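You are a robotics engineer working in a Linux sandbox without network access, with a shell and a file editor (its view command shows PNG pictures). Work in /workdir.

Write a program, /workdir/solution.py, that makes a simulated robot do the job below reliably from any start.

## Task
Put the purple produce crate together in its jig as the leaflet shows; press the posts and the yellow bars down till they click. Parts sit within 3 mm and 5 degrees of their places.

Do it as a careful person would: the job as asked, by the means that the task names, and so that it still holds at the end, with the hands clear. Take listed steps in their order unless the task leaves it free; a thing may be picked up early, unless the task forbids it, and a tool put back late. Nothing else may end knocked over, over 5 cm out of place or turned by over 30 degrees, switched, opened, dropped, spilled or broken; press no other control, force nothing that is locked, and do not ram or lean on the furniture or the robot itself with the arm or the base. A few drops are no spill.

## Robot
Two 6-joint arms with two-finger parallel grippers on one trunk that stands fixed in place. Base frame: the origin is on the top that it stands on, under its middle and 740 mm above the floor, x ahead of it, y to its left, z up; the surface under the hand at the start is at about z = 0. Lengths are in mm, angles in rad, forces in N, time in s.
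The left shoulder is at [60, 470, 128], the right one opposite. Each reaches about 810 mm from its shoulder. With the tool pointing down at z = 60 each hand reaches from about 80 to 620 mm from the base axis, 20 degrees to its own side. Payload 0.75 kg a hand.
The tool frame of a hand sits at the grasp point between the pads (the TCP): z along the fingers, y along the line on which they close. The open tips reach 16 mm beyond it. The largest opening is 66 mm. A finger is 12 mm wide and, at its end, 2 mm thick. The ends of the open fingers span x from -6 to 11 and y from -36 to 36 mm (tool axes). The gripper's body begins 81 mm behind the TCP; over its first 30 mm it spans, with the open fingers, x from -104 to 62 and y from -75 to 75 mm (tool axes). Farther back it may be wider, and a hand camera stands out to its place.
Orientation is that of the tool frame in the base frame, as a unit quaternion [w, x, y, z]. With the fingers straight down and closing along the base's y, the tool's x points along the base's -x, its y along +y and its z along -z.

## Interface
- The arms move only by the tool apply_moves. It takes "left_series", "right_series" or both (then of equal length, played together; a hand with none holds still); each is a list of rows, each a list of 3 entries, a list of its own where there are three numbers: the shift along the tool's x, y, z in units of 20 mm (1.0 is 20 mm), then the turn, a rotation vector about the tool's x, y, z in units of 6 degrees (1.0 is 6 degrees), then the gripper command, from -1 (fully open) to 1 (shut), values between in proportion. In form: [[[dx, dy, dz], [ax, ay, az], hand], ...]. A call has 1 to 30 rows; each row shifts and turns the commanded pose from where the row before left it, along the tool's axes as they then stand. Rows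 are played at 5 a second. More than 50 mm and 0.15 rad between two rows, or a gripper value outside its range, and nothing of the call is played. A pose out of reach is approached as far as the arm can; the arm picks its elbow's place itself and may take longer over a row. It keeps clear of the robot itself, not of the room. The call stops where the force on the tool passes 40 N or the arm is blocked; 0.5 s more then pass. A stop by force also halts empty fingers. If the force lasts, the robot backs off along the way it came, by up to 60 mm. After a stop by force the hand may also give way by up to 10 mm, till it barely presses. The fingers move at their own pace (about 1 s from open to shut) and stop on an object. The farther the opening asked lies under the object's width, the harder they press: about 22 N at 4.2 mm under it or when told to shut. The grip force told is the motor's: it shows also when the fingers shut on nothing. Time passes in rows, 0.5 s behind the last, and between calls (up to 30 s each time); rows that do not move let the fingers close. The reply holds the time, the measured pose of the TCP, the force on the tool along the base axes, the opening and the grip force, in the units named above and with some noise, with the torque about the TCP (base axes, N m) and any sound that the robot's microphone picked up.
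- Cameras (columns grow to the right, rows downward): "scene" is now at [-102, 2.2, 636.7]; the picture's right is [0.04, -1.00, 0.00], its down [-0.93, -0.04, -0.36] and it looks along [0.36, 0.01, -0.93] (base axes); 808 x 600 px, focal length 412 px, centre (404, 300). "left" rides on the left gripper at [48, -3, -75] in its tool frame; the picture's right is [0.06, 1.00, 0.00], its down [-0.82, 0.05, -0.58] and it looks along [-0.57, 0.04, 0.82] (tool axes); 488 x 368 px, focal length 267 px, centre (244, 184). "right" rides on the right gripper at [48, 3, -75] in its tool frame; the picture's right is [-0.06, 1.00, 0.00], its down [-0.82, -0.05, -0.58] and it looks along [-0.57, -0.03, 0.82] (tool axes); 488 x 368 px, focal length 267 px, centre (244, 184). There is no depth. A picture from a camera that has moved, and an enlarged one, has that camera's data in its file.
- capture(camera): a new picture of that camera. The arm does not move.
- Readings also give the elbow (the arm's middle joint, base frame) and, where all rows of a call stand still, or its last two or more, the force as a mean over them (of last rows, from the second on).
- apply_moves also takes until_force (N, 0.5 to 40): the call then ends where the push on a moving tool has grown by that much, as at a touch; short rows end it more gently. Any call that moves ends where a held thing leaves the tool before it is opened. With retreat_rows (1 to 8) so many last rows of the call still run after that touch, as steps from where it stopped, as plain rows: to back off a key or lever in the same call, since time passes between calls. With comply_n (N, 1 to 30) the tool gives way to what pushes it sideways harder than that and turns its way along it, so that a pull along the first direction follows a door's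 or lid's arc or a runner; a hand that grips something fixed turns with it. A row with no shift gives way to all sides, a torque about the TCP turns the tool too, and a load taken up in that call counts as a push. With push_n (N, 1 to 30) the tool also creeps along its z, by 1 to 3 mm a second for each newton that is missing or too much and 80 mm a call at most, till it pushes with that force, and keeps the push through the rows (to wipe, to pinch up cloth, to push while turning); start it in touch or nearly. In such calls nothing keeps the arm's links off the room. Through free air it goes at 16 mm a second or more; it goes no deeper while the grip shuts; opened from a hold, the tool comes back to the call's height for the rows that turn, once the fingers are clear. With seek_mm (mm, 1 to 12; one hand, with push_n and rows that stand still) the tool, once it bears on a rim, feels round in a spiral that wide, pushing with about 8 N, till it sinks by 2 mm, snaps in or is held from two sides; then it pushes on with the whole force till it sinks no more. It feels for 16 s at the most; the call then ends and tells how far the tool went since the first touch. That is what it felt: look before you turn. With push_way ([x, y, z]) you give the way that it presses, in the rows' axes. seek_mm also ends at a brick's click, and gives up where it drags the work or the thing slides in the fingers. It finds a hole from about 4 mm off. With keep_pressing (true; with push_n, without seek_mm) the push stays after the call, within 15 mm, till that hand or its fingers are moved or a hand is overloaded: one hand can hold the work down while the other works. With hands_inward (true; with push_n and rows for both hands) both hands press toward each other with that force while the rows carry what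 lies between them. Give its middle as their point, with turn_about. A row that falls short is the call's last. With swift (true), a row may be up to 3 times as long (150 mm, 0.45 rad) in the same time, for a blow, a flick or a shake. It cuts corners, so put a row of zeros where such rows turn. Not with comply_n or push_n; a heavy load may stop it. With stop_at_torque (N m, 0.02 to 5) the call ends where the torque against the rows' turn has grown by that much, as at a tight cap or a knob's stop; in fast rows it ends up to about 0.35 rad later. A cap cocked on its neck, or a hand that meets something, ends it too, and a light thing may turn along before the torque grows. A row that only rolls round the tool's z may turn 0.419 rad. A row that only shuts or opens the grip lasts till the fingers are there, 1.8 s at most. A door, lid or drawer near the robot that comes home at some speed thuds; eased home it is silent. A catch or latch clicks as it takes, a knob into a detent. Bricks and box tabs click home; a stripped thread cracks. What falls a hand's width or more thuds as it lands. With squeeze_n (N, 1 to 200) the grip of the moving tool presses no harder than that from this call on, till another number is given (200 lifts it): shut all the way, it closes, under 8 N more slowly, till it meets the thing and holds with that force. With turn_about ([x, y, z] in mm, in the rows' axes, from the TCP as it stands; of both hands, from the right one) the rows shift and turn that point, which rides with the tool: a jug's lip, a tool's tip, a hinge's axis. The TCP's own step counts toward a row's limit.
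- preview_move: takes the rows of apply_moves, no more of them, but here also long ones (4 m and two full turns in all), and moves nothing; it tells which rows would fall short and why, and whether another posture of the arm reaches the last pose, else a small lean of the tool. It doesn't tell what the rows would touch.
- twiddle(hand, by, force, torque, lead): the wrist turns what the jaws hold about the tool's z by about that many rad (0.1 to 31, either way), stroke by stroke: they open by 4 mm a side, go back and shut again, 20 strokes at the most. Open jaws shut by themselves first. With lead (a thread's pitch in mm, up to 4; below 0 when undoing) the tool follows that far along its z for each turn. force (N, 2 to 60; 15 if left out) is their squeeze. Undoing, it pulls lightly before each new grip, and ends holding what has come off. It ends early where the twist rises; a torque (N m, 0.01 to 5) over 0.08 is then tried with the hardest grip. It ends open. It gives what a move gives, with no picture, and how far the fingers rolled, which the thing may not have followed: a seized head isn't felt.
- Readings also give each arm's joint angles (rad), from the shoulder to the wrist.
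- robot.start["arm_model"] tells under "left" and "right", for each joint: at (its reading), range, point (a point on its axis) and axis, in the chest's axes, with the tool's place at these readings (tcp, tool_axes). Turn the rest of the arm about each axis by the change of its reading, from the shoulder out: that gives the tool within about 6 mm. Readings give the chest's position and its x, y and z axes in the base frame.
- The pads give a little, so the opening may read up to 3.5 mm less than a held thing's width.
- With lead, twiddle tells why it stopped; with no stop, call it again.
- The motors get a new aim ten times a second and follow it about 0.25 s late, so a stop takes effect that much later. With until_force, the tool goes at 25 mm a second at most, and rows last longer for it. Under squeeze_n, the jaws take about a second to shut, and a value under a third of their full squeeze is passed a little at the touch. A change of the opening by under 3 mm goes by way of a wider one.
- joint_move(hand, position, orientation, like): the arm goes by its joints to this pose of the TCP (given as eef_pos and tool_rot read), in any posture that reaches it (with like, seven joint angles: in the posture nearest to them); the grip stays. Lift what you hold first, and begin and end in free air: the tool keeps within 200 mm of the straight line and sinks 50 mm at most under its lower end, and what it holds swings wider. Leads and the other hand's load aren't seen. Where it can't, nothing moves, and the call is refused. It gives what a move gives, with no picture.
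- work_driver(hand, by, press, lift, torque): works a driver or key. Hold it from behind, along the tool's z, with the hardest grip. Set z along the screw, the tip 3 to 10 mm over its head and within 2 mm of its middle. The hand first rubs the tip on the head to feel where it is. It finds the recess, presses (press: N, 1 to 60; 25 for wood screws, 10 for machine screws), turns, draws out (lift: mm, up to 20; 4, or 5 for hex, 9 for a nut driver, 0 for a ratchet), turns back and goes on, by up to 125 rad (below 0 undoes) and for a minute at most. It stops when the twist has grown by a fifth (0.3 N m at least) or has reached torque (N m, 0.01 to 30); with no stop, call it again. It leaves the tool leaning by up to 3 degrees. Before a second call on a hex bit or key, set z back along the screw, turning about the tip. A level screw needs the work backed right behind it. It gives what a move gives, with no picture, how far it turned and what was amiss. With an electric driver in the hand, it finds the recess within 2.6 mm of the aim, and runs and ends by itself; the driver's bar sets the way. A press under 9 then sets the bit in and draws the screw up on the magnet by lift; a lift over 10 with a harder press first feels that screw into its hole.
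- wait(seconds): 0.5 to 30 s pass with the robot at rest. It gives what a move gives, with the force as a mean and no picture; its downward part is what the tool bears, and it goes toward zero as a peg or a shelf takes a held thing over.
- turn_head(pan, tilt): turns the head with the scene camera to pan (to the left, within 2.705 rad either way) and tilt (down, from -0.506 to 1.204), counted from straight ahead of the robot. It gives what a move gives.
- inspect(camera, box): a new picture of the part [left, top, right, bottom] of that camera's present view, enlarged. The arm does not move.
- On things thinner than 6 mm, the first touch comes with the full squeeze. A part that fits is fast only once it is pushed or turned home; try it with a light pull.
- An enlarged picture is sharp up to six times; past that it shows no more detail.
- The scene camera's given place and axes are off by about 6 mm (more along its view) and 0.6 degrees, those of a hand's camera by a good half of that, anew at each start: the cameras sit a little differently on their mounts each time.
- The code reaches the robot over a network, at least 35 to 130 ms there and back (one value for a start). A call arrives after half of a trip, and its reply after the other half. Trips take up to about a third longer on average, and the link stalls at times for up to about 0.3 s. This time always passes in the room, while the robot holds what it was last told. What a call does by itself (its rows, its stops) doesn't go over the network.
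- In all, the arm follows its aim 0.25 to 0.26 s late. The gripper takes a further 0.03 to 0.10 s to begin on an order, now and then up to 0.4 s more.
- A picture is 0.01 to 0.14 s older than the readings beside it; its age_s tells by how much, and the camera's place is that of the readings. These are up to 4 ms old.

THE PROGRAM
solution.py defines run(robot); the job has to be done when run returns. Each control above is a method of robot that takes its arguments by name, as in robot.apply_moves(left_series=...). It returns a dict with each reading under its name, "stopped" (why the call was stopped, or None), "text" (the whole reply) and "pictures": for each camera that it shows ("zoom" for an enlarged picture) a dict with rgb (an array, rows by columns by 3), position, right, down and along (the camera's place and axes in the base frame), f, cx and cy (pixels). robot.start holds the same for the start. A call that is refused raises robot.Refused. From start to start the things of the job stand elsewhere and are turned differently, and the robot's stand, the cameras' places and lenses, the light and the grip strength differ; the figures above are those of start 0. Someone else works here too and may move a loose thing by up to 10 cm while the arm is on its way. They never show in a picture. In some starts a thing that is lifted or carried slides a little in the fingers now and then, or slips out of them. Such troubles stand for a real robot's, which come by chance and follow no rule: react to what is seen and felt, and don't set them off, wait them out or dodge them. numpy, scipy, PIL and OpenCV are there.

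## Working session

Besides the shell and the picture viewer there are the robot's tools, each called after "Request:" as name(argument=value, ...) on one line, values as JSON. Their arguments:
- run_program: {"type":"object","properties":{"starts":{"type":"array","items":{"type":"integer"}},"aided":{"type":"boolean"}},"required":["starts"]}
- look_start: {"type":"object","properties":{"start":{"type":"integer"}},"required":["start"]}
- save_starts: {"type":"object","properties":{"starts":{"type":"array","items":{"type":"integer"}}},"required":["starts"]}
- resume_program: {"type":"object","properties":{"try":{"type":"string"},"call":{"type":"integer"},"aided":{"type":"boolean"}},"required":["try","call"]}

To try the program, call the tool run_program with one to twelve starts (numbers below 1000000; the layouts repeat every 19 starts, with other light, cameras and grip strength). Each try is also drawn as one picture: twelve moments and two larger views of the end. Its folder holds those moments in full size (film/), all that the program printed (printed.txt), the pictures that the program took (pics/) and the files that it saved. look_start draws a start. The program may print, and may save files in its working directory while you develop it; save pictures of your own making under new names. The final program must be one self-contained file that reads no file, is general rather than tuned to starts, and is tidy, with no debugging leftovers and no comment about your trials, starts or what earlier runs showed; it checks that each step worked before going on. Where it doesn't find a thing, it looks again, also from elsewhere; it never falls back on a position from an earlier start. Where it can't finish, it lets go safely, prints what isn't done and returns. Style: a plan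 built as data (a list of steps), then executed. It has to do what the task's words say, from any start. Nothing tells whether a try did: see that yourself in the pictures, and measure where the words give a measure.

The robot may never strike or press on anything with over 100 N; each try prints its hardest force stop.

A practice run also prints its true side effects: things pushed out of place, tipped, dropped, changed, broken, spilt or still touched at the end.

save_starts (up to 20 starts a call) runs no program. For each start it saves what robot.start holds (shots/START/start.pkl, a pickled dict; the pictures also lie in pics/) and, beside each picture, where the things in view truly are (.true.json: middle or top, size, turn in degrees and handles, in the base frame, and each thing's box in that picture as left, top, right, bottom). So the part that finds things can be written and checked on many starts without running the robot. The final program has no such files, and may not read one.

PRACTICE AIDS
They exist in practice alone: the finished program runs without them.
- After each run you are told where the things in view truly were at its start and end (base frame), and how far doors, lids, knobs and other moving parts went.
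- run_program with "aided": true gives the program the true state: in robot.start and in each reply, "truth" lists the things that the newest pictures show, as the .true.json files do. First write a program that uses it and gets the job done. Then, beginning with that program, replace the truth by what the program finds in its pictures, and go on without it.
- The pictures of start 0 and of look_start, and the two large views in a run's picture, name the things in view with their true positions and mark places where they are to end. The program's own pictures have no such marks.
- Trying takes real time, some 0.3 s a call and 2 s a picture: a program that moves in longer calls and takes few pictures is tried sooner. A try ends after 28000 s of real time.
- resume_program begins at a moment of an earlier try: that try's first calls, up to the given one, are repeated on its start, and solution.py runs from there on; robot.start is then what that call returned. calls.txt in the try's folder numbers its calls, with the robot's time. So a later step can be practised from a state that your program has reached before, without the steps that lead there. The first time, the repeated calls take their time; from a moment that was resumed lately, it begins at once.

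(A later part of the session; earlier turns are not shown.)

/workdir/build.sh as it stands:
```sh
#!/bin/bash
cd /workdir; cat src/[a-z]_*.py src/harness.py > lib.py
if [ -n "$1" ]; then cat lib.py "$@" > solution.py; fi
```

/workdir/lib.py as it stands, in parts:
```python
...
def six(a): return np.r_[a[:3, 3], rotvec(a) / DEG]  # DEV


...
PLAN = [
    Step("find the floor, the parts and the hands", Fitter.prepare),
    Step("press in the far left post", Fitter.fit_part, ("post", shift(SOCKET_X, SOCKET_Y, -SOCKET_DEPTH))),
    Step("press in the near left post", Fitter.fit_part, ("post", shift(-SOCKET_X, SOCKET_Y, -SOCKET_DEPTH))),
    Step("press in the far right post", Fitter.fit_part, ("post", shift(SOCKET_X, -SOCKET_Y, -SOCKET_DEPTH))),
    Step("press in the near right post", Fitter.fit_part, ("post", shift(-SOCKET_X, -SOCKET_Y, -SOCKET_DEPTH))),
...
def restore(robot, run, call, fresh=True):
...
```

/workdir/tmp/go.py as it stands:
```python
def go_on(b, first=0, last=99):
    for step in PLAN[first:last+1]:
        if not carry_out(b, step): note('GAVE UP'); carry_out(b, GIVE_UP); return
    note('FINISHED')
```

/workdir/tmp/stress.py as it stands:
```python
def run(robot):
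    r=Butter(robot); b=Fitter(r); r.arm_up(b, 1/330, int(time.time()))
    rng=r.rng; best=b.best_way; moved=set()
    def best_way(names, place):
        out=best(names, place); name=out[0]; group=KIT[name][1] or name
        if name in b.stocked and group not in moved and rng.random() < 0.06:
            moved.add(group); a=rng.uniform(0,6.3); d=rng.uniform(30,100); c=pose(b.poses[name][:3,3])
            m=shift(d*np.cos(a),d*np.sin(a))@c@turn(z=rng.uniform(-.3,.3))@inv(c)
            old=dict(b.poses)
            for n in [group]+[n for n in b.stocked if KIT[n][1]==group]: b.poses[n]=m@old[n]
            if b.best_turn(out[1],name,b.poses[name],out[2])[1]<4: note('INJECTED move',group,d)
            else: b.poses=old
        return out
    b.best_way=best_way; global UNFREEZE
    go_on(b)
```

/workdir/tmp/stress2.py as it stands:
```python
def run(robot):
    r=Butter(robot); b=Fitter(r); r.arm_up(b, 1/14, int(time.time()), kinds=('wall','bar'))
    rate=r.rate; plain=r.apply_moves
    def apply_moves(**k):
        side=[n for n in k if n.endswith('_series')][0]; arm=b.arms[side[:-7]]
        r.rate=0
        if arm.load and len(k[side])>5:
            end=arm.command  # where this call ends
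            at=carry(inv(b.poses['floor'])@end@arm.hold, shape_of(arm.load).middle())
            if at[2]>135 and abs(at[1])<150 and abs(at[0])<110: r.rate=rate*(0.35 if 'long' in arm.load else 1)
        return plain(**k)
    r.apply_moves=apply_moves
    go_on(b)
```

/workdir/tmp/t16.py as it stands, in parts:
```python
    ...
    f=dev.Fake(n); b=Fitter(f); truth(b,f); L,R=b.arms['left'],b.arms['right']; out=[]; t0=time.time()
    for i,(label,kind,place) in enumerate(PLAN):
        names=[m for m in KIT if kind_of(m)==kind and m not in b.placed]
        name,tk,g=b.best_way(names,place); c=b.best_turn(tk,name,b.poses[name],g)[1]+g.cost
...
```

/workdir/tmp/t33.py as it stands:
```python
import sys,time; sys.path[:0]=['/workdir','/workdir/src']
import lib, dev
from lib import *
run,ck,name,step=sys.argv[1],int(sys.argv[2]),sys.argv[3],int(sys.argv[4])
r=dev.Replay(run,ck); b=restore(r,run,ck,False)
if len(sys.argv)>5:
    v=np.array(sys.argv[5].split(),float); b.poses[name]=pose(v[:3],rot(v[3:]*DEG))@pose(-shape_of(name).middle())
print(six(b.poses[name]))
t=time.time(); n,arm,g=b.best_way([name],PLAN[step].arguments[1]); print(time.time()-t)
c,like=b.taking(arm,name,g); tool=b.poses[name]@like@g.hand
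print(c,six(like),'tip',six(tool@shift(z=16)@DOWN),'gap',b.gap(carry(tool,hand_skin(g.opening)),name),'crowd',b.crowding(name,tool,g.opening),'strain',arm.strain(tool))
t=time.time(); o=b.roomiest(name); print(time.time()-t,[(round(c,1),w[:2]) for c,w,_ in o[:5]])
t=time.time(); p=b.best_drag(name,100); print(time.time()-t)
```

```bash
cd /workdir; cat src/g_skills.py
```

```text
# ---------------------------------------------------------------- handling

# What the cameras are to show of a part on its way down.
WATCHED = {"post": lattice((-30, 30), (-30, 30), (-10, 40)),
           "long wall": lattice((-128, 128), (-12, 12), (-40, WALL_HEIGHT)),
           "short wall": lattice((-88, 88), (-12, 12), (-40, WALL_HEIGHT)),
           "bar": lattice((-95, 95), (-16, 16), (-40, 20))}

GENTLE = 18.0  # the force, in N, at which a hand stops on its way to a part


class Handler(Planner):
    """Takes parts up, carries them, hands them over and puts them down."""

    # -- taking

    def aim_at(self, arm, name, reach):
        """Looks at a part with the hand's camera and puts the hand's pose right."""
        if name in self.stocked:
            names = [n for n in self.stocked if KIT[n][1] == KIT[name][1]] if KIT[name][1] else [name]
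            things = {n: spread((0.7, 0.7, 0.3), (0.7, 0.7, 1)) for n in names}
        else:
            things = {name: spread(1, 1)}
        found = self.observe(arm, things, {arm.side: self.view(arm.side)}, (reach, 8, 5, 3), fair=False)
        note('aim_at', name, found.match, 'tool', six(inv(arm.tool) @ found.poses[arm.side]), 'part', six(inv(self.poses[name]) @ found.poses[name]))
        if found.match[name] < (0.45 if name in self.stocked else 0.33):
            show(LAST, found.poses, 'bad')  # DEV
            raise Trouble(f"{name} is not where it was")
        self.accept(found)

    def clasp(self, arm, name, grasp, part, like):
        """Shuts the fingers on a part at this pose, by a grasp that is meant for that turn of it."""
        arm.fingers(0)
        skew, part = wrap(yaw_of(like), np.pi / 2), part @ like
        note('clasp', name, arm.opening, 'miss', six(inv(part @ grasp.hand) @ arm.tool), skew / DEG)
        if not max(grasp.width - 4.5, EMPTY) < arm.opening < grasp.width * (np.cos(skew) + abs(np.sin(skew))) + 2:
            raise Trouble(f"the {arm.side} fingers missed {name}")
        if arm.opening > grasp.width + 1:  # held by its edges, it has not rolled over
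            part = part @ turn(z=-skew)
        arm.load, arm.hold, arm.heard, arm.setbacks = name, inv(arm.tool) @ part, "", 0
        arm.hold[1, 3] -= carry(arm.hold, carry(grasp.hand, (0, 0, 10)))[1]

    def grip(self, arm, name, grasp):
        """Comes down over a part, the fingers sliding along its sides, and shuts them on it."""
        like = self.taking(arm, name, grasp)[1]
        up = way_up(self.poses[name] @ like, grasp)
        hover, rest = standoff(kind_of(name), grasp, up), 2 * grasp.press

        def over(height):
            return self.poses[name] @ like @ pose(height * up) @ grasp.hand

        self.failed.append(over(0))
        arm.open_to(grasp.opening)
        arm.travel(arm.clear(over(hover), CLEAR + 19))
        arm.go(over(hover), pace=15)
        self.aim_at(arm, name, 18)
        arm.glide(over(hover - 14), until_force=GENTLE)
        arm.glide(over(rest + 2), pace=5, until_force=GENTLE)
        self.aim_at(arm, name, 14)
        if np.linalg.norm(offset(over(rest), arm.tool)[:3]) > 1.8:
            arm.settle(over(rest), 1.2, 3)
        if grasp.press:
            arm.glide(over(-grasp.press), pace=2, free=False)
        self.clasp(arm, name, grasp, self.poses[name], like)
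        self.failed.pop()
        self.stocked.discard(name)
        self.haunts[name].append(self.poses[name])

    def way_out(self, arm, part):
        """A pose for a low part from which it can rise without catching under the arm's foot or on another part."""
        name, foot = arm.load, arm.chain.points[0]
        skin, middle = shape_of(name).skin(4), carry(part, shape_of(name).middle())

        def distance(trial):
            return np.linalg.norm(carry(trial, skin)[:, :2] - foot[:2], axis=1).min()

        length = part[:3, 2 if kind_of(name) == "post" else 0]
        length = length * np.sign((middle - foot) @ length)
        away, pitch, room, farthest = pose(middle) @ turn(z=np.arctan2(length[1], length[0])), np.eye(4), 6, np.inf
        if distance(part) < FOOT_RADIUS + 8:
            steps, room, farthest = lattice(range(0, 85, 4), (0, -10, 10, -20, 20, -40, 40), (0, -10, 10)), 12, FOOT_RADIUS + 16
            pitch = shift(-89) @ turn(y=-9 * DEG) @ shift(89) if kind_of(name) == "bar" else pitch
        elif lean_of(part) > 12 * DEG and self.gap(carry(part, skin), name) < room:
            steps = lattice(range(-8, 9, 4), range(-8, 9, 4), range(-15, 16, 5))
        else:
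            return part
        trials = [(away @ shift(x, y) @ turn(z=yaw * DEG) @ pitch @ inv(away) @ part, abs(x) + 2 * abs(y) + 2 * abs(yaw)) for x, y, yaw in steps]
        trials = [(trial, cost + 10 * max(room - self.gap(carry(trial, skin), name), 0))
                  for trial, cost in trials if FOOT_RADIUS + 8 < distance(trial) < farthest]
        return min(trials, key=lambda item: item[1])[0] if trials else part

    def take(self, arm, name, grasp):
        """Grips a part and lifts it clear."""
        slotted = kind_of(name) != "bar" and lean_of(self.poses[name]) < 12 * DEG
        self.grip(arm, name, grasp)
        part = shift(z=28 if slotted else 6) @ arm.tool @ arm.hold
        out = self.way_out(arm, part)
        note('way_out', six(inv(part) @ out))
        if slotted or out is not part:
            arm.glide(part @ inv(arm.hold))
        if out is not part:
            arm.glide(out @ inv(arm.hold), strict=False, until_force=GENTLE)
        arm.go(shift(z=40) @ out @ inv(arm.hold), lifted(name, out) @ inv(arm.hold), pace=15, high=True)

    def drag(self, name, arm, touch, way, after):
        """Draws a part along the ground with the shut fingertips pressed lightly on it."""
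        arm.open_to(0)
        arm.travel(arm.clear(touch, CLEAR + 19))
        arm.go(shift(z=55) @ touch, pace=15)
        self.aim_at(arm, name, 18)
        self.haunts[name] += [self.poses.pop(name), after]
        arm.glide(shift(z=2) @ touch, pace=6, until_force=GENTLE)
        steps = np.r_[0, 0, 0, np.linspace(0, 1, int(np.linalg.norm(way) / 4) + 2)]
        arm.play([pose(share * way * (1 + 5 / max(np.linalg.norm(way), 5))) @ arm.command for share in steps], push_n=6)
        note('dragged', six(inv(pose(way) @ touch) @ arm.tool), arm.force)
        arm.command, arm.adrift = arm.read, True
        arm.rise(CLEAR + 24)
        arm.park()

    # -- carrying

    def measure(self, arm, points, margin=10, meeting=False):
        """Finds how the held part stands to the crate, or at a meeting to the other
        hand.  The other cameras look at these points of the part."""
        name, other = arm.load, arm.other
        points = carry(arm.tool @ arm.hold, points)
        points = np.vstack([points + margin * way for way in (X, -X, Y, -Y, Z, -Z)])
        views = {arm.side: self.view(arm.side), "scene": self.view("scene", points),
                 other.side: self.view(other.side, np.vstack([points, carry(self.poses["floor"], FLOOR.corners())]))}
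        if not self.find_hand(other, views[other.side]) and not meeting:
            del views[other.side]
        found = self.observe(arm, self.crate(), views)
        if found.match["floor"] < 0.5 and self.find_hand(arm, views[arm.side]):
            found = self.observe(arm, self.crate(), views)
        first, was = found.match[name], arm.hold  # DEV
        for swings, turns in (([0], [np.eye(4)]), ((30, -30, 60, -60, 90, -90), [np.eye(4)]), ([0], flips(name)[1:])):
            hold, match = self.search_hold(arm, views, found.poses, swings, turns)
            if match > max(found.match[name] + 0.06, 0.5):
                note('SLID', name, found.match[name], match, six(inv(arm.hold) @ hold))
                arm.hold = hold
                found = self.observe(arm, self.crate(), views)
            if found.match[name] > 0.55:
                break
        note('measure', name, [first, match, found.match[name], found.match['floor']], 'hold', six(inv(was) @ inv(found.poses[arm.side]) @ found.poses[name]), 'tool', six(inv(arm.tool) @ found.poses[arm.side]))
        if found.match[name] < 0.45 or (found.match["floor"] < 0.45 and not meeting):
            show(LAST, found.poses, 'bad')  # DEV
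            raise Trouble(f"{name} is not seen in the hand")
        self.accept(found)

    def held(self, arm):
        """The grasp that a hand has on its load now."""
        width = round(arm.opening) + 1
        return Grasp(inv(arm.hold), width, width + 16)

    def tool_for(self, arm, place):
        return self.poses["floor"] @ place @ inv(arm.hold)

    def miss(self, arm, place):
        return offset(self.poses["floor"] @ place, arm.tool @ arm.hold)

    def bring(self, arm, place):
        """Carries the held part over its place.  Returns that place, turned the handiest way."""
        floor, name = self.poses["floor"], arm.load
        part = self.best_turn(arm, name, floor @ place, self.held(arm), watched=True)[0]
        self.haunts[name].append(part)
        arm.travel(lifted(name, part) @ inv(arm.hold))
        self.measure(arm, shape_of(name).corners(), 45)
        return inv(floor) @ part

    def let_go(self, arm, wider=19):
        """Opens the fingers and draws the hand up and away."""
        self.poses[arm.load], arm.load = arm.tool @ arm.hold, None
        arm.fingers(arm.opening + wider)
        arm.glide(shift(z=30) @ arm.tool, pace=6, strict=False)
        arm.rise(CLEAR + 24)
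        arm.park()

    def set_down(self, arm):
        """Stands a post, or lays a bar, where either hand can take it anew."""
        name = arm.load
        place = self.bring(arm, self.relay(kind_of(name)))
        arm.go(self.tool_for(arm, place @ shift(z=20)), pace=18)
        self.measure(arm, WATCHED[kind_of(name)])
        arm.settle(self.tool_for(arm, place @ shift(z=7)), 1.5, 2, arm.hold[:3, 3])
        arm.glide(self.tool_for(arm, place @ shift(z=-1.5)), pace=2, free=False)
        note('set down', six(nudge(np.eye(4), self.miss(arm, place))))
        self.let_go(arm, 29)
        self.poses[name] = level(self.poses[name], FLOOR_TOP + place[2, 3])

    def hand_over(self, giver, place):
        """Passes a part from hand to hand above the crate, for a grasp that is good for this place."""
        name, taker = giver.load, giver.other
        corners = shape_of(name).corners()
        for _ in range(3):
            hold = giver.hold
            cost, grasp, like, part = self.passing(giver, name, self.held(giver), place)
            if grasp is None:
                raise Trouble(f"the {taker.side} hand has no way to take {name} over")
            note('passing', cost, six(like @ grasp.hand @ shift(z=16) @ DOWN), 'at', six(part))
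            giver.travel(part @ inv(hold))
            self.measure(giver, corners, 35, meeting=True)
            if np.linalg.norm(offset(hold, giver.hold) * (1, 1, 1, 80, 80, 80)) < 10:
                break

        def before(distance):
            return giver.tool @ giver.hold @ like @ grasp.hand @ shift(z=-distance)

        back = standoff(kind_of(name), grasp, -grasp.hand[:3, 2])
        taker.open_to(grasp.opening)
        taker.travel(shift(y=40 * taker.sign) @ before(back + 15))
        taker.go(before(back), pace=12)
        for distance in (back - 12, 0):
            self.measure(giver, corners, meeting=True)
            taker.glide(before(distance))
        self.clasp(taker, name, grasp, giver.tool @ giver.hold, like)
        giver.load = None
        giver.fingers(giver.opening + 18)
        giver.glide(giver.tool @ shift(z=-60), pace=6)
        giver.park()

    def put_away(self, arm):
        """Sets a part that cannot be fitted down on the freest bit of the table."""
        tool, name = arm.tool, arm.load
        points = np.vstack([carry(arm.hold, shape_of(name).skin(12)), hand_skin(66)])
        spots = [arm.clear(pose((x, y * arm.sign, -200), tool[:3, :3]), 1) for x, y, _ in lattice(range(20, 340, 40), range(180, 520, 40), [0])]
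        spots = [spot for spot in spots if max(arm.strain(spot), arm.strain(arm.clear(spot, CLEAR + 24))) < 20]
        if spots:
            spot = max(spots, key=lambda spot: self.gap(carry(spot, points), name))
            arm.travel(arm.clear(spot, CLEAR + 24))
            arm.go(shift(z=20) @ spot, pace=15)
            arm.glide(spot, pace=2, free=False, strict=False)
            self.let_go(arm)
            self.haunts[name].append(self.poses.pop(name))
```

```bash
cd /workdir; cat src/h_fit.py src/harness.py strip.py tmp/go.py tmp/whole.py tmp/inject.py
```

```text
# ---------------------------------------------------------------- fitting the parts

class Fitter(Handler):
    """Puts the parts in their places."""

    def calibrate(self, arm):
        """Learns the arm's errors from a few pictures of the crate's floor."""
        arm.fingers(66)
        fingers_seen, hand_seen = self.find_fingers(arm), False
        for x, y, yaw in ((0, 90, 90), (-60, 60, 0), (-20, 120, 45)):
            arm.travel(self.poses["floor"] @ shift(x, y * arm.sign, 190) @ turn(z=-arm.sign * yaw * DEG) @ DOWN)
            fingers_seen = fingers_seen or self.find_fingers(arm)
            hand_seen = self.find_hand(arm, self.view(arm.side)) or hand_seen
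        arm.park()
        self.find_hand(arm, self.view(arm.side))
        if not (fingers_seen and hand_seen):
            raise Trouble(f"the {arm.side} camera's pictures make no sense")

    def prepare(self):
        for arm in self.arms.values():
            arm.park()
        if not self.find_floor():
            raise Trouble("the crate's floor is not to be seen")
        for holder in ("stand", "block", None):
            self.take_stock(holder)
        for arm in self.arms.values():
            self.calibrate(arm)

    def make_room(self, kind, place):
        """Finds the part, the arm and the grasp to begin with, after dragging a hemmed-in part out a few times if that helps."""
        for drags in range(4):
            names = self.locate(kind)
            best = self.best_way(names, place)
            cost = self.taking(best[1], best[0], best[2])[0] if best else 100
            plan = self.best_drag(names[0], cost - 4) if names[0] not in self.stocked and cost > 16 and drags < 3 else None
            if plan is None:
                break
            self.drag(names[0], *plan)
        if best is None:
            raise Trouble(f"no hand can take {names[0]} where it is")
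        return best

    def fetch(self, kind, place):
        """Gets a part, well held, over its place.  Returns the arm and the place turned the handiest way."""
        for _ in range(8):
            arm = next((arm for arm in self.arms.values() if arm.load), None)
            if arm is None:
                name, arm, grasp = self.make_room(kind, place)
                self.take(arm, name, grasp)
                checkpoint(self, 'taken')
            self.state()
            fitting, resting = self.fitting(arm, arm.load, self.held(arm), place), self.resting(arm, arm.load, self.held(arm))
            note('fetch', arm.side, arm.load, fitting, resting)
            if fitting < min(resting + 6, 18):
                turned = self.bring(arm, place)
                if firm(kind, self.held(arm)):
                    return arm, turned
            elif resting < 20:
                self.set_down(arm)
            else:
                self.hand_over(arm, place)
        raise Trouble(f"no hand gets a good hold of a {kind}")

    # -- seating: each returns whether the part went home

    def seat_post(self, arm, place):
        arm.go(self.tool_for(arm, place @ shift(z=SOCKET_DEPTH + 15)), pace=18)
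        self.measure(arm, WATCHED["post"])
        arm.settle(self.tool_for(arm, place @ shift(z=SOCKET_DEPTH + 5)), 0.8, 3, arm.hold[:3, 3])
        for force in (18, 26):
            arm.play([arm.command] * 3, push_n=force, seek_mm=4)
            arm.adrift = True
            note('seated', six(nudge(np.eye(4), self.miss(arm, place))), arm.heard)
            if arm.latched or self.miss(arm, place)[2] > SOCKET_DEPTH - 4:
                break
        return arm.latched

    def seat_wall(self, arm, place):
        kind = kind_of(arm.load)
        half, entry = SHAPES[kind].boxes[0, 1, 0], place @ shift(z=WALL_HEIGHT)

        def dipped(depth, rise, back):
            """The wall with one lower corner so deep in its groove and so far back from its end, and the other end raised."""
            return entry @ shift(half - back, 0, -depth) @ turn(y=rise / (2 * half)) @ shift(-half)

        arm.go(self.tool_for(arm, entry @ shift(z=24)), pace=18)
        self.measure(arm, WATCHED[kind])
        arm.settle(self.tool_for(arm, dipped(-5, 14, 2)), 0.9, 3, arm.hold[:3, 3])
        self.measure(arm, WATCHED[kind])
        for stage in ((7, 14, 2), (8, 12, -2), (14, 2, -1.5), (30, 0, 0)):
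            arm.glide(self.tool_for(arm, dipped(*stage)), pace=2.5, free=False, strict=False)
            note('dipped', stage, six(nudge(np.eye(4), self.miss(arm, dipped(*stage)))), arm.force)
            if self.miss(arm, dipped(*stage))[2] > 7:
                return False
        self.measure(arm, WATCHED[kind])
        if np.any(np.abs(self.miss(arm, dipped(30, 0, 0))) > (3, 3, 7, 4 * DEG, 3 * DEG, 1.5 * DEG)):
            return False
        arm.glide(self.tool_for(arm, place @ shift(z=-2)), pace=4, free=False, strict=False)
        note('wall down', six(nudge(np.eye(4), self.miss(arm, place))), arm.force)
        return self.miss(arm, place)[2] < 8

    def seat_bar(self, arm, place):
        arm.go(self.tool_for(arm, place @ shift(z=26)))
        self.measure(arm, WATCHED["bar"])
        arm.settle(self.tool_for(arm, place @ shift(z=19)), 0.9, 4, arm.hold[:3, 3])
        arm.glide(self.tool_for(arm, place @ shift(z=5)), pace=2, free=False, strict=False)
        note('bar on', six(nudge(np.eye(4), self.miss(arm, place))), arm.heard, arm.force)
        for beyond in (1, 6, 10, 14):
            if arm.latched or self.miss(arm, place)[2] > 9:
                break
            arm.glide(self.tool_for(arm, place @ shift(z=-beyond)), pace=2, free=False, strict=False)
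            note('bar pressed', six(nudge(np.eye(4), self.miss(arm, place))), arm.heard, arm.force)
        arm.relax()
        return arm.latched

    def sits_right(self, name):
        """Whether the scene camera shows a part at its place in the crate."""
        self.state()
        view, poses = self.close_up(name), self.state()
        sights = [self.sight(view, "scene", n) for n in ["floor", *self.placed]]
        ties = [(None, "floor", poses["floor"], FLOOR_PLAY)]
        ties += [("floor", n, place, spread(2, 2) if n == name else spread(0.3, 0.2)) for n, place in self.placed.items()]
        poses = fit(poses, ["floor", *self.placed], sights, ties)[0]
        miss, match = offset(poses["floor"] @ self.placed[name], poses[name]), matches(sights, poses)
        show(sights, poses, 'inspect'); note('inspect', name, {k: match[k] for k in (name, 'floor')}, six(nudge(np.eye(4), miss)))
        self.poses["floor"] = poses["floor"]
        return match[name] > 0.5 and np.linalg.norm(miss[:3]) < 3 and np.linalg.norm(miss[3:]) < 4 * DEG

    def put_in(self, kind, place):
        """Fetches a part, seats it at its place and lets it go.  Returns its name."""
        arm, place = self.fetch(kind, place)
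        checkpoint(self, 'in hand')
        name, seat = arm.load, {"post": self.seat_post, "bar": self.seat_bar}.get(kind, self.seat_wall)
        try:
            if not seat(arm, place):
                raise Trouble(f"{name} does not go in")
        except Trouble:
            if not arm.latched:
                raise
        self.placed[name] = place
        self.let_go(arm)
        return name

    def fit_part(self, kind, place):
        """Fills a place.  A wall that sits badly is taken out again; what has clicked in stays."""
        there = [name for name, at in self.placed.items() if np.allclose(at[:3, 3], place[:3, 3])]
        name = there[0] if there else self.put_in(kind, place)
        if not (self.sits_right(name) or self.sits_right(name)) and "wall" in kind:
            del self.placed[name], self.poses[name]
            raise Trouble(f"{name} does not sit right")

    def check_crate(self):
        """Looks at all parts once more, but for the short walls, which the bars now hide and hold down."""
        for arm in self.arms.values():
            arm.park()
        amiss = [name for name in self.placed if kind_of(name) != "short wall" and not self.sits_right(name)]
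        if amiss:
            raise Trouble(", ".join(amiss) + " not seen to sit right")

    # -- when something has gone wrong

    def recover(self):
        """Draws the hands up out of whatever they are at, with their loads if they still
        have them.  A part whose hold keeps failing is put down, to be taken anew."""
        for arm in self.arms.values():
            arm.take_reply(self.robot.wait(seconds=1.0))
            if arm.load and arm.opening < EMPTY:
                note('LOST', arm.load, arm.opening)
                self.poses.pop(arm.load, None)
                self.stocked -= {name for name in KIT if kind_of(name) == kind_of(arm.load) == "bar"}
                arm.load = None
        for arm in sorted(self.arms.values(), key=lambda arm: arm.load is not None):
            if arm.load:
                arm.rise(CARRY[kind_of(arm.load)])
                arm.anchor()
                arm.setbacks += 1
                if arm.setbacks >= 3:
                    self.put_away(arm)
                continue
            if arm.lowest(arm.tool) < CLEAR or arm.other.load:
                if arm.grip == 1 and arm.opening > EMPTY:
                    arm.fingers(arm.opening + 12)
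                arm.play([arm.command @ shift(z=-back) for back in range(5, 65, 5)])
                arm.rise(CLEAR + 24)
            arm.park()

    def give_up(self):
        """Leaves the hands empty and clear."""
        for arm in self.arms.values():
            if arm.load:
                self.put_away(arm)
            arm.fingers(66)


# ---------------------------------------------------------------- the job

Step = namedtuple("Step", "label action arguments", defaults=[()])

LENGTHWISE = turn(z=np.pi / 2)

# The leaflet's steps; a part's place is given on the crate's floor, which comes lying in its jig.
PLAN = [
    Step("find the floor, the parts and the hands", Fitter.prepare),
    Step("press in the far left post", Fitter.fit_part, ("post", shift(SOCKET_X, SOCKET_Y, -SOCKET_DEPTH))),
    Step("press in the near left post", Fitter.fit_part, ("post", shift(-SOCKET_X, SOCKET_Y, -SOCKET_DEPTH))),
    Step("press in the far right post", Fitter.fit_part, ("post", shift(SOCKET_X, -SOCKET_Y, -SOCKET_DEPTH))),
    Step("press in the near right post", Fitter.fit_part, ("post", shift(-SOCKET_X, -SOCKET_Y, -SOCKET_DEPTH))),
    Step("slide in the far long wall", Fitter.fit_part, ("long wall", shift(SOCKET_X) @ LENGTHWISE)),
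    Step("slide in the near long wall", Fitter.fit_part, ("long wall", shift(-SOCKET_X) @ LENGTHWISE)),
    Step("slide in the left short wall", Fitter.fit_part, ("short wall", shift(0, SOCKET_Y))),
    Step("slide in the right short wall", Fitter.fit_part, ("short wall", shift(0, -SOCKET_Y))),
    Step("press on the left bar", Fitter.fit_part, ("bar", shift(0, SOCKET_Y, WALL_HEIGHT))),
    Step("press on the right bar", Fitter.fit_part, ("bar", shift(0, -SOCKET_Y, WALL_HEIGHT))),
    Step("check the whole crate", Fitter.check_crate),
]
ATTEMPTS = 8

RECOVER = Step("draw the hands back", Fitter.recover)
GIVE_UP = Step("put down what is held", Fitter.give_up)


def works(fitter, step):
    """Does a step once, and tells whether it worked."""
    try:
        note('#### STEP', step.label)
        step.action(fitter, *step.arguments)
    except Exception as trouble:
        note('TROUBLE', step.label, trouble if isinstance(trouble, (Trouble, fitter.robot.Refused)) else 'CRASH ' + traceback.format_exc())
        print(f"Could not {step.label}: {trouble}")
        return False
    checkpoint(fitter, step.label)
    return True


def carry_out(fitter, step):
    """Does a step, drawing back and trying again after any trouble."""
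    for _ in range(ATTEMPTS):
        if works(fitter, step):
            return True
        works(fitter, RECOVER) or works(fitter, RECOVER)
    return False


def run(robot):
    fitter = Fitter(robot)
    for index, step in enumerate(PLAN):
        if not carry_out(fitter, step):
            note('GAVE UP')
            carry_out(fitter, GIVE_UP)
            print("Not done: " + "; ".join(left.label for left in PLAN[index:]) + ".")
            return
    note('FINISHED')
    print("The crate is together.")


# DEV harness ------------------------------------------------------------
import pickle, os, time, traceback
def freeze(o):
    if isinstance(o, Logged): return ('$robot',)
    if type(o).__name__ in ('Arm', 'Chain', 'View') or isinstance(o, Bench):
        d = dict(o.__dict__); d.pop('both', 0); d.pop('best_way', 0)
        if isinstance(o, View): d.pop('rgb', 0); d.pop('tone', 0)
        return ('$obj', type(o).__name__, freeze(d))
    if isinstance(o, dict): return {k: freeze(v) for k, v in o.items() if k != 'pictures'}
    return o
def thaw(o, robot):
    if isinstance(o, tuple) and len(o) and isinstance(o[0], str) and o[0] == '$robot': return robot
    if isinstance(o, tuple) and len(o) and isinstance(o[0], str) and o[0] == '$obj':
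        x = object.__new__(globals()[o[1]]); x.__dict__.update(thaw(o[2], robot)); return x
    if isinstance(o, dict): return {k: thaw(v, robot) for k, v in o.items()}
    return o
class Logged:
    def __init__(s, robot, calls=0):
        s.robot, s.calls, s.start, s.Refused, s.t = robot, calls, robot.start, robot.Refused, 0
        s.offline = getattr(robot, 'offline', False) is True
        if not s.offline:
            s.file = open('replies.pkl', 'wb'); pickle.dump((calls, 'start', {}, robot.start), s.file)
        global LOG; LOG = s
    def __getattr__(s, name):
        f = getattr(s.robot, name)
        def g(**k):
            s.calls += 1
            r = f(**k); s.t = r.get('time', s.t)
            if not s.offline:
                c = dict(r); c['pictures'] = {n: {a: b for a, b in p.items() if a != 'rgb'} for n, p in (r.get('pictures') or {}).items()}
                pickle.dump((s.calls, name, k, c), s.file); s.file.flush()
            return r
        return g
LOG = None
def note(*a):
    a = [{k: round(float(v), 2) for k, v in x.items()} if isinstance(x, dict) else [round(float(v), 2) for v in x] if isinstance(x, list) and x and isinstance(x[0], float) else x for x in a]
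    line = ' '.join(str(round(float(x), 2)) if isinstance(x, (float, np.floating)) else str(x) for x in a)
    if LOG: line = f'[{LOG.calls} {LOG.t:.0f}s] ' + line
    if LOG and not LOG.offline: open('log.txt', 'a').write(line + '\n')
    else: print(line, flush=True)
def checkpoint(bench, tag=''):
    if LOG and not LOG.offline: pickle.dump(freeze(bench), open(f'ck_{LOG.calls}.pkl', 'wb'))
    note('== checkpoint', tag)
def restore(robot, run, call, fresh=True):
    b = thaw(pickle.load(open(f'/workdir/runs/{run}/ck_{call}.pkl', 'rb')), Logged(robot, call))
    for a in b.arms.values(): a.both, a.adrift, a.setbacks = b.arms, getattr(a, 'adrift', True), 0
    b.__dict__.setdefault('haunts', {n: [b.taken_from[n]] if n in getattr(b, 'taken_from', {}) else [] for n in KIT})
    b.__dict__.setdefault('failed', [])
    if fresh:
        b.arms['left'].take_reply(b.robot.wait(seconds=0.5))
        for a in b.arms.values(): a.adrift = True; a.anchor()
    return b
def show(sights, poses, tag=''):
    for k, view in enumerate({id(s.view): s.view for s in sights}.values()):
        z = 2 if view.size[0] < 600 else 1.25
        im = cv2.resize((255 * (view.rgb / 255.) ** 0.6).astype(np.uint8), None, fx=z, fy=z, interpolation=cv2.INTER_CUBIC)
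        for s in sights:
            if s.view is not view: continue
            s.search(poses, 4)
            if not len(s.points): continue
            for a, w in zip(s.project(poses)[2], s.misses(poses, 1.5)[3]):
                cv2.circle(im, tuple(int(round(((x + .5) * z - .5) * 16)) for x in a), 20, (0, 255, 0) if w > .4 else (255, 255, 0) if w > .1 else (255, 0, 0), -1, cv2.LINE_AA, 4)
        d = '/workdir/tmp/show' if LOG is None or LOG.offline else 'show'
        os.makedirs(d, exist_ok=True)
        cv2.imwrite(f'{d}/{LOG.calls if LOG else 0:04d}_{tag}{k}.jpg'.replace(' ', ''), im[..., ::-1], [cv2.IMWRITE_JPEG_QUALITY, 80])
def said(reply):
    keep = [l for l in reply['text'].split('\n') if not any(w in l for w in ('left_', 'right_', 'chest', 'head pan', 'time:', 'joints allow'))]
    return ' | '.join(keep)[:400]
def laglog(arm, way, aim):
    if not LOG.offline: open('lag.txt', 'a').write(' '.join(str(round(float(v), 5)) for v in np.r_[arm.sign, bool(arm.load), arm.angles, way, aim - arm.angles]) + '\n')
"""Makes the final program from src/ by dropping the development lines."""
import glob, re, sys, ast
lines = ''.join(open(f).read() for f in sorted(glob.glob('/workdir/src/[a-z]_*.py'))).split('\n')
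keep = [l for l in lines if '# DEV' not in l and not re.match(r'\s*(note|show|checkpoint|laglog)\(', l)]
text = re.sub(r'\n{4,}', '\n\n\n', '\n'.join(keep))
text = re.sub(r'(?<!\n)\n\n(# -----)', r'\n\n\n\1', text).rstrip('\n') + '\n'
ast.parse(text)
assert not re.search(r'(?<![\w.])(show|checkpoint|laglog|six|LAST|traceback)\b(?! [a-z])', re.sub(r'""".*?"""|#.*', '', text)), 'leftover'
open(sys.argv[1], 'w').write(text)
def go_on(b, first=0, last=99):
    for step in PLAN[first:last+1]:
        if not carry_out(b, step): note('GAVE UP'); carry_out(b, GIVE_UP); return
    note('FINISHED')
plain_run = run
def run(robot): plain_run(Logged(robot))
class Butter(Logged):
    """DEV: lets the load go now and then."""
    def arm_up(s, bench, rate, seed, kinds=('post','wall','bar'), most=1):
        s.bench, s.rate, s.rng, s.kinds, s.count, s.most = bench, rate, np.random.default_rng(seed), kinds, {}, most
    def apply_moves(s, **k):
        plain = Logged.__getattr__(s, 'apply_moves'); side = [n for n in k if n.endswith('_series')][0]; arm = s.bench.arms[side[:-7]]; rows = k[side]
        if not arm.load or arm.latched or 'push_n' in k or arm.grip < 1 or not any(w in arm.load for w in s.kinds) or s.count.get(arm.load, 0) >= s.most or s.rng.random() > s.rate * len(rows): return plain(**k)
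        at = int(s.rng.integers(len(rows))); s.count[arm.load] = s.count.get(arm.load, 0) + 1
        plain(**{side: [[r[0], r[1], r[2] if i < at else 1 - (arm.opening + 9) / 33] for i, r in enumerate(rows)]})
        note('INJECTED', arm.load, at, len(rows))
        return plain(**{side: [[[0, 0, 0], [0, 0, 0], 1.0]]})
```

```bash
cd /workdir; python3 - <<'E'
import re
for f in ('tmp/stress.py','tmp/stress2.py'):
    s=open(f).read()
    s=s.replace("out=best(names, place); name=out[0];","out=best(names, place)\n        if out is None: return out\n        name=out[0];")
    open(f,'w').write(s)
s=open('tmp/t16.py').read()
s=s.replace("for i,(label,kind,place) in enumerate(PLAN):\n","for step in PLAN[1:11]:\n        kind,place=step.arguments\n")
open('tmp/t16.py','w').write(s)
s=open('tmp/t33.py').read()
s=s.replace("n,arm,g=b.best_way([name],PLAN[step].arguments[1]); print(time.time()-t)\nc,like","out=b.best_way([name],PLAN[step].arguments[1]); print(time.time()-t, out is None)\nif out:\n n,arm,g=out\n c,like").replace("\nprint(c,six(like)","\n print(c,six(like)")
open('tmp/t33.py','w').write(s)
E
./build.sh; (python3 tmp/t16.py 0 10 > tmp/o1 2>&1 &) ; python3 tmp/t16.py 10 19 > tmp/o2 2>&1; sleep 20; cat tmp/o1 tmp/o2;  python3 tmp/t33.py 030_start9 399 'short wall 1' 7 '84.86 204.18 31.93 -83.04 -3.22 3.83'
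```

```text
10 r2.4r0.1 r0.3r0.0 r0.0+0.0 r0.0+0.0 l1.3+0.5 l1.1+0.0 l0.2+0.0 l4.1[30,45>-15,-26,-1 c8.5] r0.1r0.6 r4.0+0.0 48s
11 r2.4r0.1 r0.4r0.0 r0.0+0.0 r0.0+0.0 l1.1+0.5 l0.4+0.4 l0.1+0.0 l3.1[15,45>-15,-26,-1 c9.3] r0.1r0.5 r0.4+0.0[52  0  0]g13 47s
12 r2.4r0.1 r0.3r0.0 r0.0+0.0 r0.0+0.0 l1.3+0.5 l0.1+0.4 l0.1+0.0 l4.2[30,45>-15,-26,-1 c8.5] r0.3r0.3[48  0  0]g13 r0.0+0.0 48s
13 r2.4r0.1 r0.4r0.0 r0.0+0.0 r0.0+0.0 l1.2+0.5 l0.3+0.0 l0.1+0.0 l4.3[30,45>-15,-26,-1 c8.6] r0.3r0.3[44  0  0]g15 r0.1+0.0[16  0  0]g14 50s
14 r2.3r0.1 r0.3r0.0 r0.0+0.0 r0.0+0.0 l1.1+0.5 l0.3+0.4 l0.1+0.0 l3.7[30,36>-15,-26,-1 c9.8] r0.3r0.3[16  0  0]g14 r0.0+0.0 44s
15 r2.3r0.1 r0.4r0.0 r0.0+0.0 r0.0+0.0 l1.1+0.5 l0.2+0.4 l0.2+0.0 l4.5[30,45>-15,-26,-1 c8.6] r0.3r0.3[8 0 0]g15 r0.0+0.0 36s
16 r2.4r0.1 r0.3r0.0 r0.0+0.0 r0.0+0.0 l1.4+0.5 l0.2+0.4 l0.2+0.0 l4.2[30,45>-15,-26,-1 c8.6] r0.3r0.3 r0.7+0.1[  0 -10  10]g14 37s
17 r2.4r0.1 r0.3r0.0 r0.0+0.0 r0.0+0.0 l1.1+0.5 l0.3+0.4 l0.1+0.0 l5.0[45,36>-15,-26,-1 c8.9] r0.3r0.3[12  0  0]g15 r0.0+0.0 38s
18 r2.4r0.1 r0.7r0.0 r0.0+0.0 r0.0+0.0 l2.0+1.3 l0.6+0.5 l0.1+0.1 l3.6[30,36>-15,-26,-1 c9.7] r0.3r0.3[32  0  0]g16 r7.2+0.0[44  0 10]g10 41s
[ 88.57 157.67  26.27 -83.04  -3.22   3.83]
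3.8851218223571777 True
0.5936999320983887 [(np.float64(12.8), array([-72., -54.])), (np.float64(13.0), array([-72., -63.])), (np.float64(13.2), array([-72., -72.])), (np.float64(13.4), array([-63., -54.])), (np.float64(13.9), array([-63., -63.]))]
[399 0s] best_drag left 13.92 [  84.86  204.18   34.67   -0.     -0.   -179.88] [-72. -54.   0.]
2.2982661724090576
```

```bash
cd /workdir; cat tmp/o1; ls runs/030_start9/ck_* | tail -5; tail -12 runs/030_start9/log.txt | cut -c1-200; tail -5 runs/030_start9/calls.txt | cut -c1-150
cat > tmp/e11.py <<'E'
def run(robot):
    import glob
    ck=max(int(f.split('_')[-1][:-4]) for f in glob.glob('/workdir/runs/030_start9/ck_*.pkl'))
    b=restore(robot,'030_start9',ck); b.before=None; go_on(b, 7, 11)
E
```

```text
0 r2.4r0.0 r0.3r0.0 r0.0+0.0 r0.0+0.0 l1.3+0.5 l0.1+0.4 l0.1+0.0 l4.2[30,45>-15,-26,-1 c8.6] r0.3r0.3[40  0  0]g14 r0.0+0.0 51s
1 r2.4r0.1 r0.4r0.0 r0.0+0.0 r0.0+0.0 l1.3+0.5 l0.4+0.0 l0.1+0.0 l2.9[15,45>-15,-26,-1 c9.3] r0.3r0.3 r0.6+0.1[52  0  0]g12 51s
2 r2.4r0.1 r0.4r0.0 r0.0+0.0 r0.0+0.0 l1.2+0.5 l0.4+0.4 l0.1+0.0 l4.1[30,45>-15,-26,-1 c8.6] r0.3r0.3[12  0  0]g15 r0.0+0.0 46s
3 r2.4r0.1 r0.3r0.0 r0.0+0.0 r0.1+0.0 l1.3+0.5 l0.5+0.1 l0.2+0.0 l4.0[30,45>-15,-26,-1 c8.6] r0.3r0.3[16  0  0]g12 r0.1+0.0 50s
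4 r2.4r0.1 r0.6r0.0 r0.0+0.0 r0.0+0.0 l1.2+0.5 l0.3+0.4 l0.1+0.0 l4.3[30,45>-15,-26,-1 c8.6] r0.3r0.3[24  0  0]g13 r1.6+0.0 45s
5 r2.4r0.1 r0.5r0.0 r0.0+0.0 r0.0+0.0 l1.2+0.5 l0.3+0.4 l0.1+0.0 l4.1[30,45>-15,-26,-1 c8.6] r0.3r0.3[36  0  0]g15 r0.0+0.0 34s
6 r2.4r0.1 r0.3r0.0 r0.0+0.0 r0.0+0.0 l1.2+0.5 l0.3+0.4 l0.2+0.0 l5.0[45,36>-15,-26,-1 c8.9] r0.3r0.3[12  0  0]g12 r0.1+0.0[20  0  0]g15 37s
7 r2.3r0.1 r0.4r0.0 r0.0+0.0 r0.0+0.0 l1.2+0.5 l0.3+0.4 l0.1+0.0 l3.0[30,26>-15,-36,-1 c11.2] r0.3r0.3 r0.0+0.0[8 0 0]g15 36s
8 r2.4r0.1 r0.7r0.0 r0.0+0.0 r0.0+0.0 l1.2+0.5 l0.7+0.1 l0.1+0.0 l4.1[30,45>-15,-26,-1 c8.6] r0.3r0.3[48  0  0]g13 r0.0+0.0 37s
9 r2.4r0.1 r0.3r0.0 r0.0+0.0 r0.0+0.0 l1.2+0.5 l9.5+0.1 l0.1+0.0 l4.0[30,45>-15,-26,-1 c8.5] r0.3r0.3[24  0  0]g16 r0.3+0.1[48  0  0]g13 36s
runs/030_start9/ck_46.pkl
runs/030_start9/ck_51.pkl
runs/030_start9/ck_69.pkl
runs/030_start9/ck_94.pkl
runs/030_start9/ck_98.pkl
  File "solution.py", line 1991, in make_room
    best = self.best_way(names, place)
  File "solution.py", line 2303, in best_way
    out=best(names, place); name=out[0]; group=KIT[name][1] or name
                                 ~~~^^^
TypeError: 'NoneType' object is not subscriptable

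[415 752s] #### STEP draw the hands back
[417 755s] == checkpoint draw the hands back
[417 755s] GAVE UP
[417 755s] #### STEP put down what is held
[419 757s] == checkpoint put down what is held
415 751.7 s inspect
416 753.7 s wait
417 755.2 s wait
418 756.0 s apply_moves
419 756.7 s apply_moves
```

```bash
cd /workdir; ls runs/030_start9/ck_* | sed 's/.*ck_//;s/.pkl//' | sort -n | tail -12 | tr '\n' ' '; grep -n "checkpoint\|STEP" runs/030_start9/log.txt | tail -32 | head -14 | cut -c1-120
cat > tmp/e11.py <<'E'
def run(robot):
    b=restore(robot,'030_start9',417); b.before=None; go_on(b, 7, 11)
E
./build.sh tmp/go.py tmp/e11.py
```

```text
351 372 384 389 399 402 405 408 411 414 417 419 359:[314 574s] == checkpoint slide in the far long wall
360:[314 574s] #### STEP slide in the near long wall
378:[328 606s] == checkpoint taken
403:[351 646s] == checkpoint in hand
428:[372 677s] == checkpoint slide in the near long wall
429:[372 677s] #### STEP slide in the left short wall
445:[384 697s] == checkpoint taken
449:[386 704s] #### STEP draw the hands back
452:[389 714s] == checkpoint draw the hands back
453:[389 714s] #### STEP slide in the left short wall
478:[397 716s] #### STEP draw the hands back
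479:[399 733s] == checkpoint draw the hands back
480:[399 733s] #### STEP slide in the left short wall
502:[400 733s] #### STEP draw the hands back
```

Request:
resume_program(try="030_start9", call=417)

```text
start 9: the program ran to its end; ended at 861 s after 49 calls; force stops 0; side effects: none; picture: runs/031_start9/film.png
truly, at the start (base frame, mm): long crate wall middle [78.0, 349.0, 55.0], turned 5.0 degrees; long crate wall middle [82.0, 305.0, 55.0], turned 5.0 degrees; short crate wall middle [86.0, 261.0, 55.0], turned 5.0 degrees; short crate wall middle [90.0, 217.0, 55.0], turned 5.0 degrees; corner post middle [241.0, -203.0, 67.0], turned -74.0 degrees; corner post middle [301.0, -186.0, 67.0], turned -74.0 degrees; corner post middle [258.0, -262.0, 67.0], turned -74.0 degrees; corner post middle [318.0, -246.0, 67.0], turned -74.0 degrees; stacking bar middle [29.0, -279.0, 10.0], turned 14.0 degrees; stacking bar middle [97.0, -306.0, 10.0], turned -2.0 degrees; leaflet middle [520.0, -56.0, 133.0], turned -93.0 degrees; crate floor middle [199.0, 0.0, 14.0], turned -90.0 degrees; post block middle [279.0, -224.0, 10.0], turned -74.0 degrees; wall stand middle [84.0, 286.0, 15.0], turned -85.0 degrees
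truly, at the end (base frame, mm): long crate wall middle [124.0, 19.0, 124.0], turned 90.0 degrees; long crate wall middle [377.0, -20.0, 4.0], turned -93.0 degrees; short crate wall middle [85.0, 259.0, 55.0], turned 3.0 degrees; short crate wall middle [87.0, 216.0, 55.0], turned 3.0 degrees; corner post middle [125.0, 116.0, 71.0], turned 179.0 degrees; corner post middle [233.0, -27.0, 36.0], turned -37.0 degrees; corner post middle [123.0, -114.0, 71.0], turned -92.0 degrees; corner post middle [273.0, -115.0, 71.0], turned -90.0 degrees; stacking bar middle [29.0, -279.0, 10.0], turned 14.0 degrees; stacking bar middle [97.0, -306.0, 10.0], turned -2.0 degrees; post block middle [279.0, -224.0, 10.0], turned -74.0 degrees; wall stand middle [83.0, 285.0, 15.0], turned -87.0 degrees
Could not slide in the left short wall: no hand can take short wall 1 where it is
Could not slide in the left short wall: no hand can take short wall 1 where it is
Could not slide in the left short wall: no hand can take short wall 1 where it is
Could not slide in the left short wall: no hand can take short wall 1 where it is
Could not slide in the left short wall: no hand can take short wall 1 where it is
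Could not slide in the left short wall: no hand can take short wall 1 where it is
Could not slide in the left short wall: no hand can take short wall 1 where it is
Could not slide in the left short wall: no hand can take short wall 1 where it is
```

View /workdir/runs/031_start9/film.png

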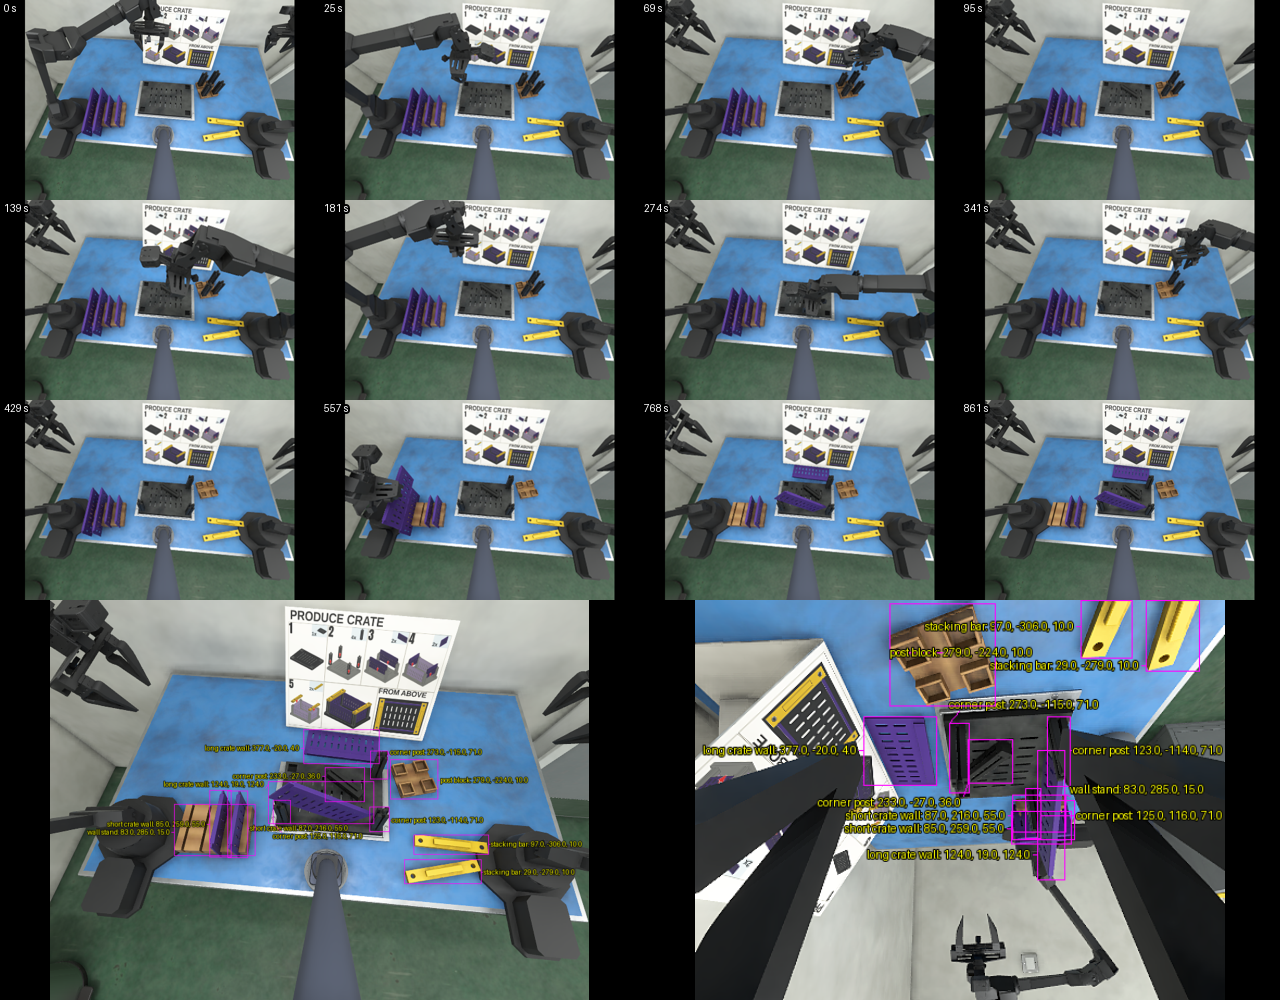

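```bash
cd /workdir; head -30 runs/031_start9/log.txt | cut -c1-200
```

```text
[418 780s]    anchor left True [ 154.75   38.69  -64.3  -130.48  -49.46  114.65]
[419 780s]    anchor right True [-12.57   0.99  -9.57   9.42   3.56 -18.33]
[420 781s] #### STEP slide in the left short wall
[421 781s] rested short wall 1 {'short wall 1': 0.06} [ 0.35  0.01 -0.09 -0.06  0.04  0.22]
[425 783s] find_hand right [0.59, 0.59, 0.59] [ 0.09  0.    0.21  0.03 -0.01  0.15]
[426 783s] find_hand left [0.52, 0.52, 0.52] [-0.1   0.19  0.35  0.08  0.08  0.1 ]
[426 783s] outline [0.86 0.85 0.85 0.85 0.85 0.84]
[429 783s] fit_stray short wall 1 [0.42, 0.39, 0.39, 0.38, 0.37, 0.33, 0.32, 0.27, 0.27, 0.21] 0.42 [377.66   1.07   4.55 -69.17 -65.18  68.59]
[432 783s] fit_stray short wall 1 [0.22] 0.22 [184.31 127.41  71.15   3.61  -0.23   0.42]
[435 783s] fit_stray short wall 1 [0.24] 0.24 [ 87.96 209.93  32.7  -85.95  -1.78   4.28]
[436 806s]    go [ 0.72  5.09 11.45]
[437 806s] find_hand left [0.41, 0.41, 0.41] [-0.96  0.2  -0.44  0.05 -0.07  0.04]
[437 806s] outline [0.92 0.92 0.91 0.91 0.9  0.89]
[440 806s] fit_stray short wall 1 [0.66, 0.6, 0.6, 0.6, 0.51, 0.4, 0.35, 0.35, 0.33, 0.31] 0.66 [378.1   23.86   2.98 -69.02 -65.16  68.61]
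[441 824s]    go [ 0.42 -0.13  5.93]
[441 824s] TROUBLE slide in the left short wall no hand can take short wall 1 where it is
[441 824s] #### STEP draw the hands back
[443 831s] == checkpoint draw the hands back
[443 831s] #### STEP slide in the left short wall
[444 831s] rested short wall 1 {'short wall 1': 0.67} [-0.86  0.12 -0.52 -0.03  0.27  0.16]
[444 831s] TROUBLE slide in the left short wall no hand can take short wall 1 where it is
[444 831s] #### STEP draw the hands back
[446 835s] == checkpoint draw the hands back
[446 835s] #### STEP slide in the left short wall
[447 835s] rested short wall 1 {'short wall 1': 0.71} [-0.21  0.28 -0.27 -0.03  0.19  0.22]
[447 835s] TROUBLE slide in the left short wall no hand can take short wall 1 where it is
[447 835s] #### STEP draw the hands back
[449 839s] == checkpoint draw the hands back
[449 839s] #### STEP slide in the left short wall
[450 839s] rested short wall 1 {'short wall 1': 0.7} [ 0.    0.24 -0.21 -0.03  0.1   0.11]
```

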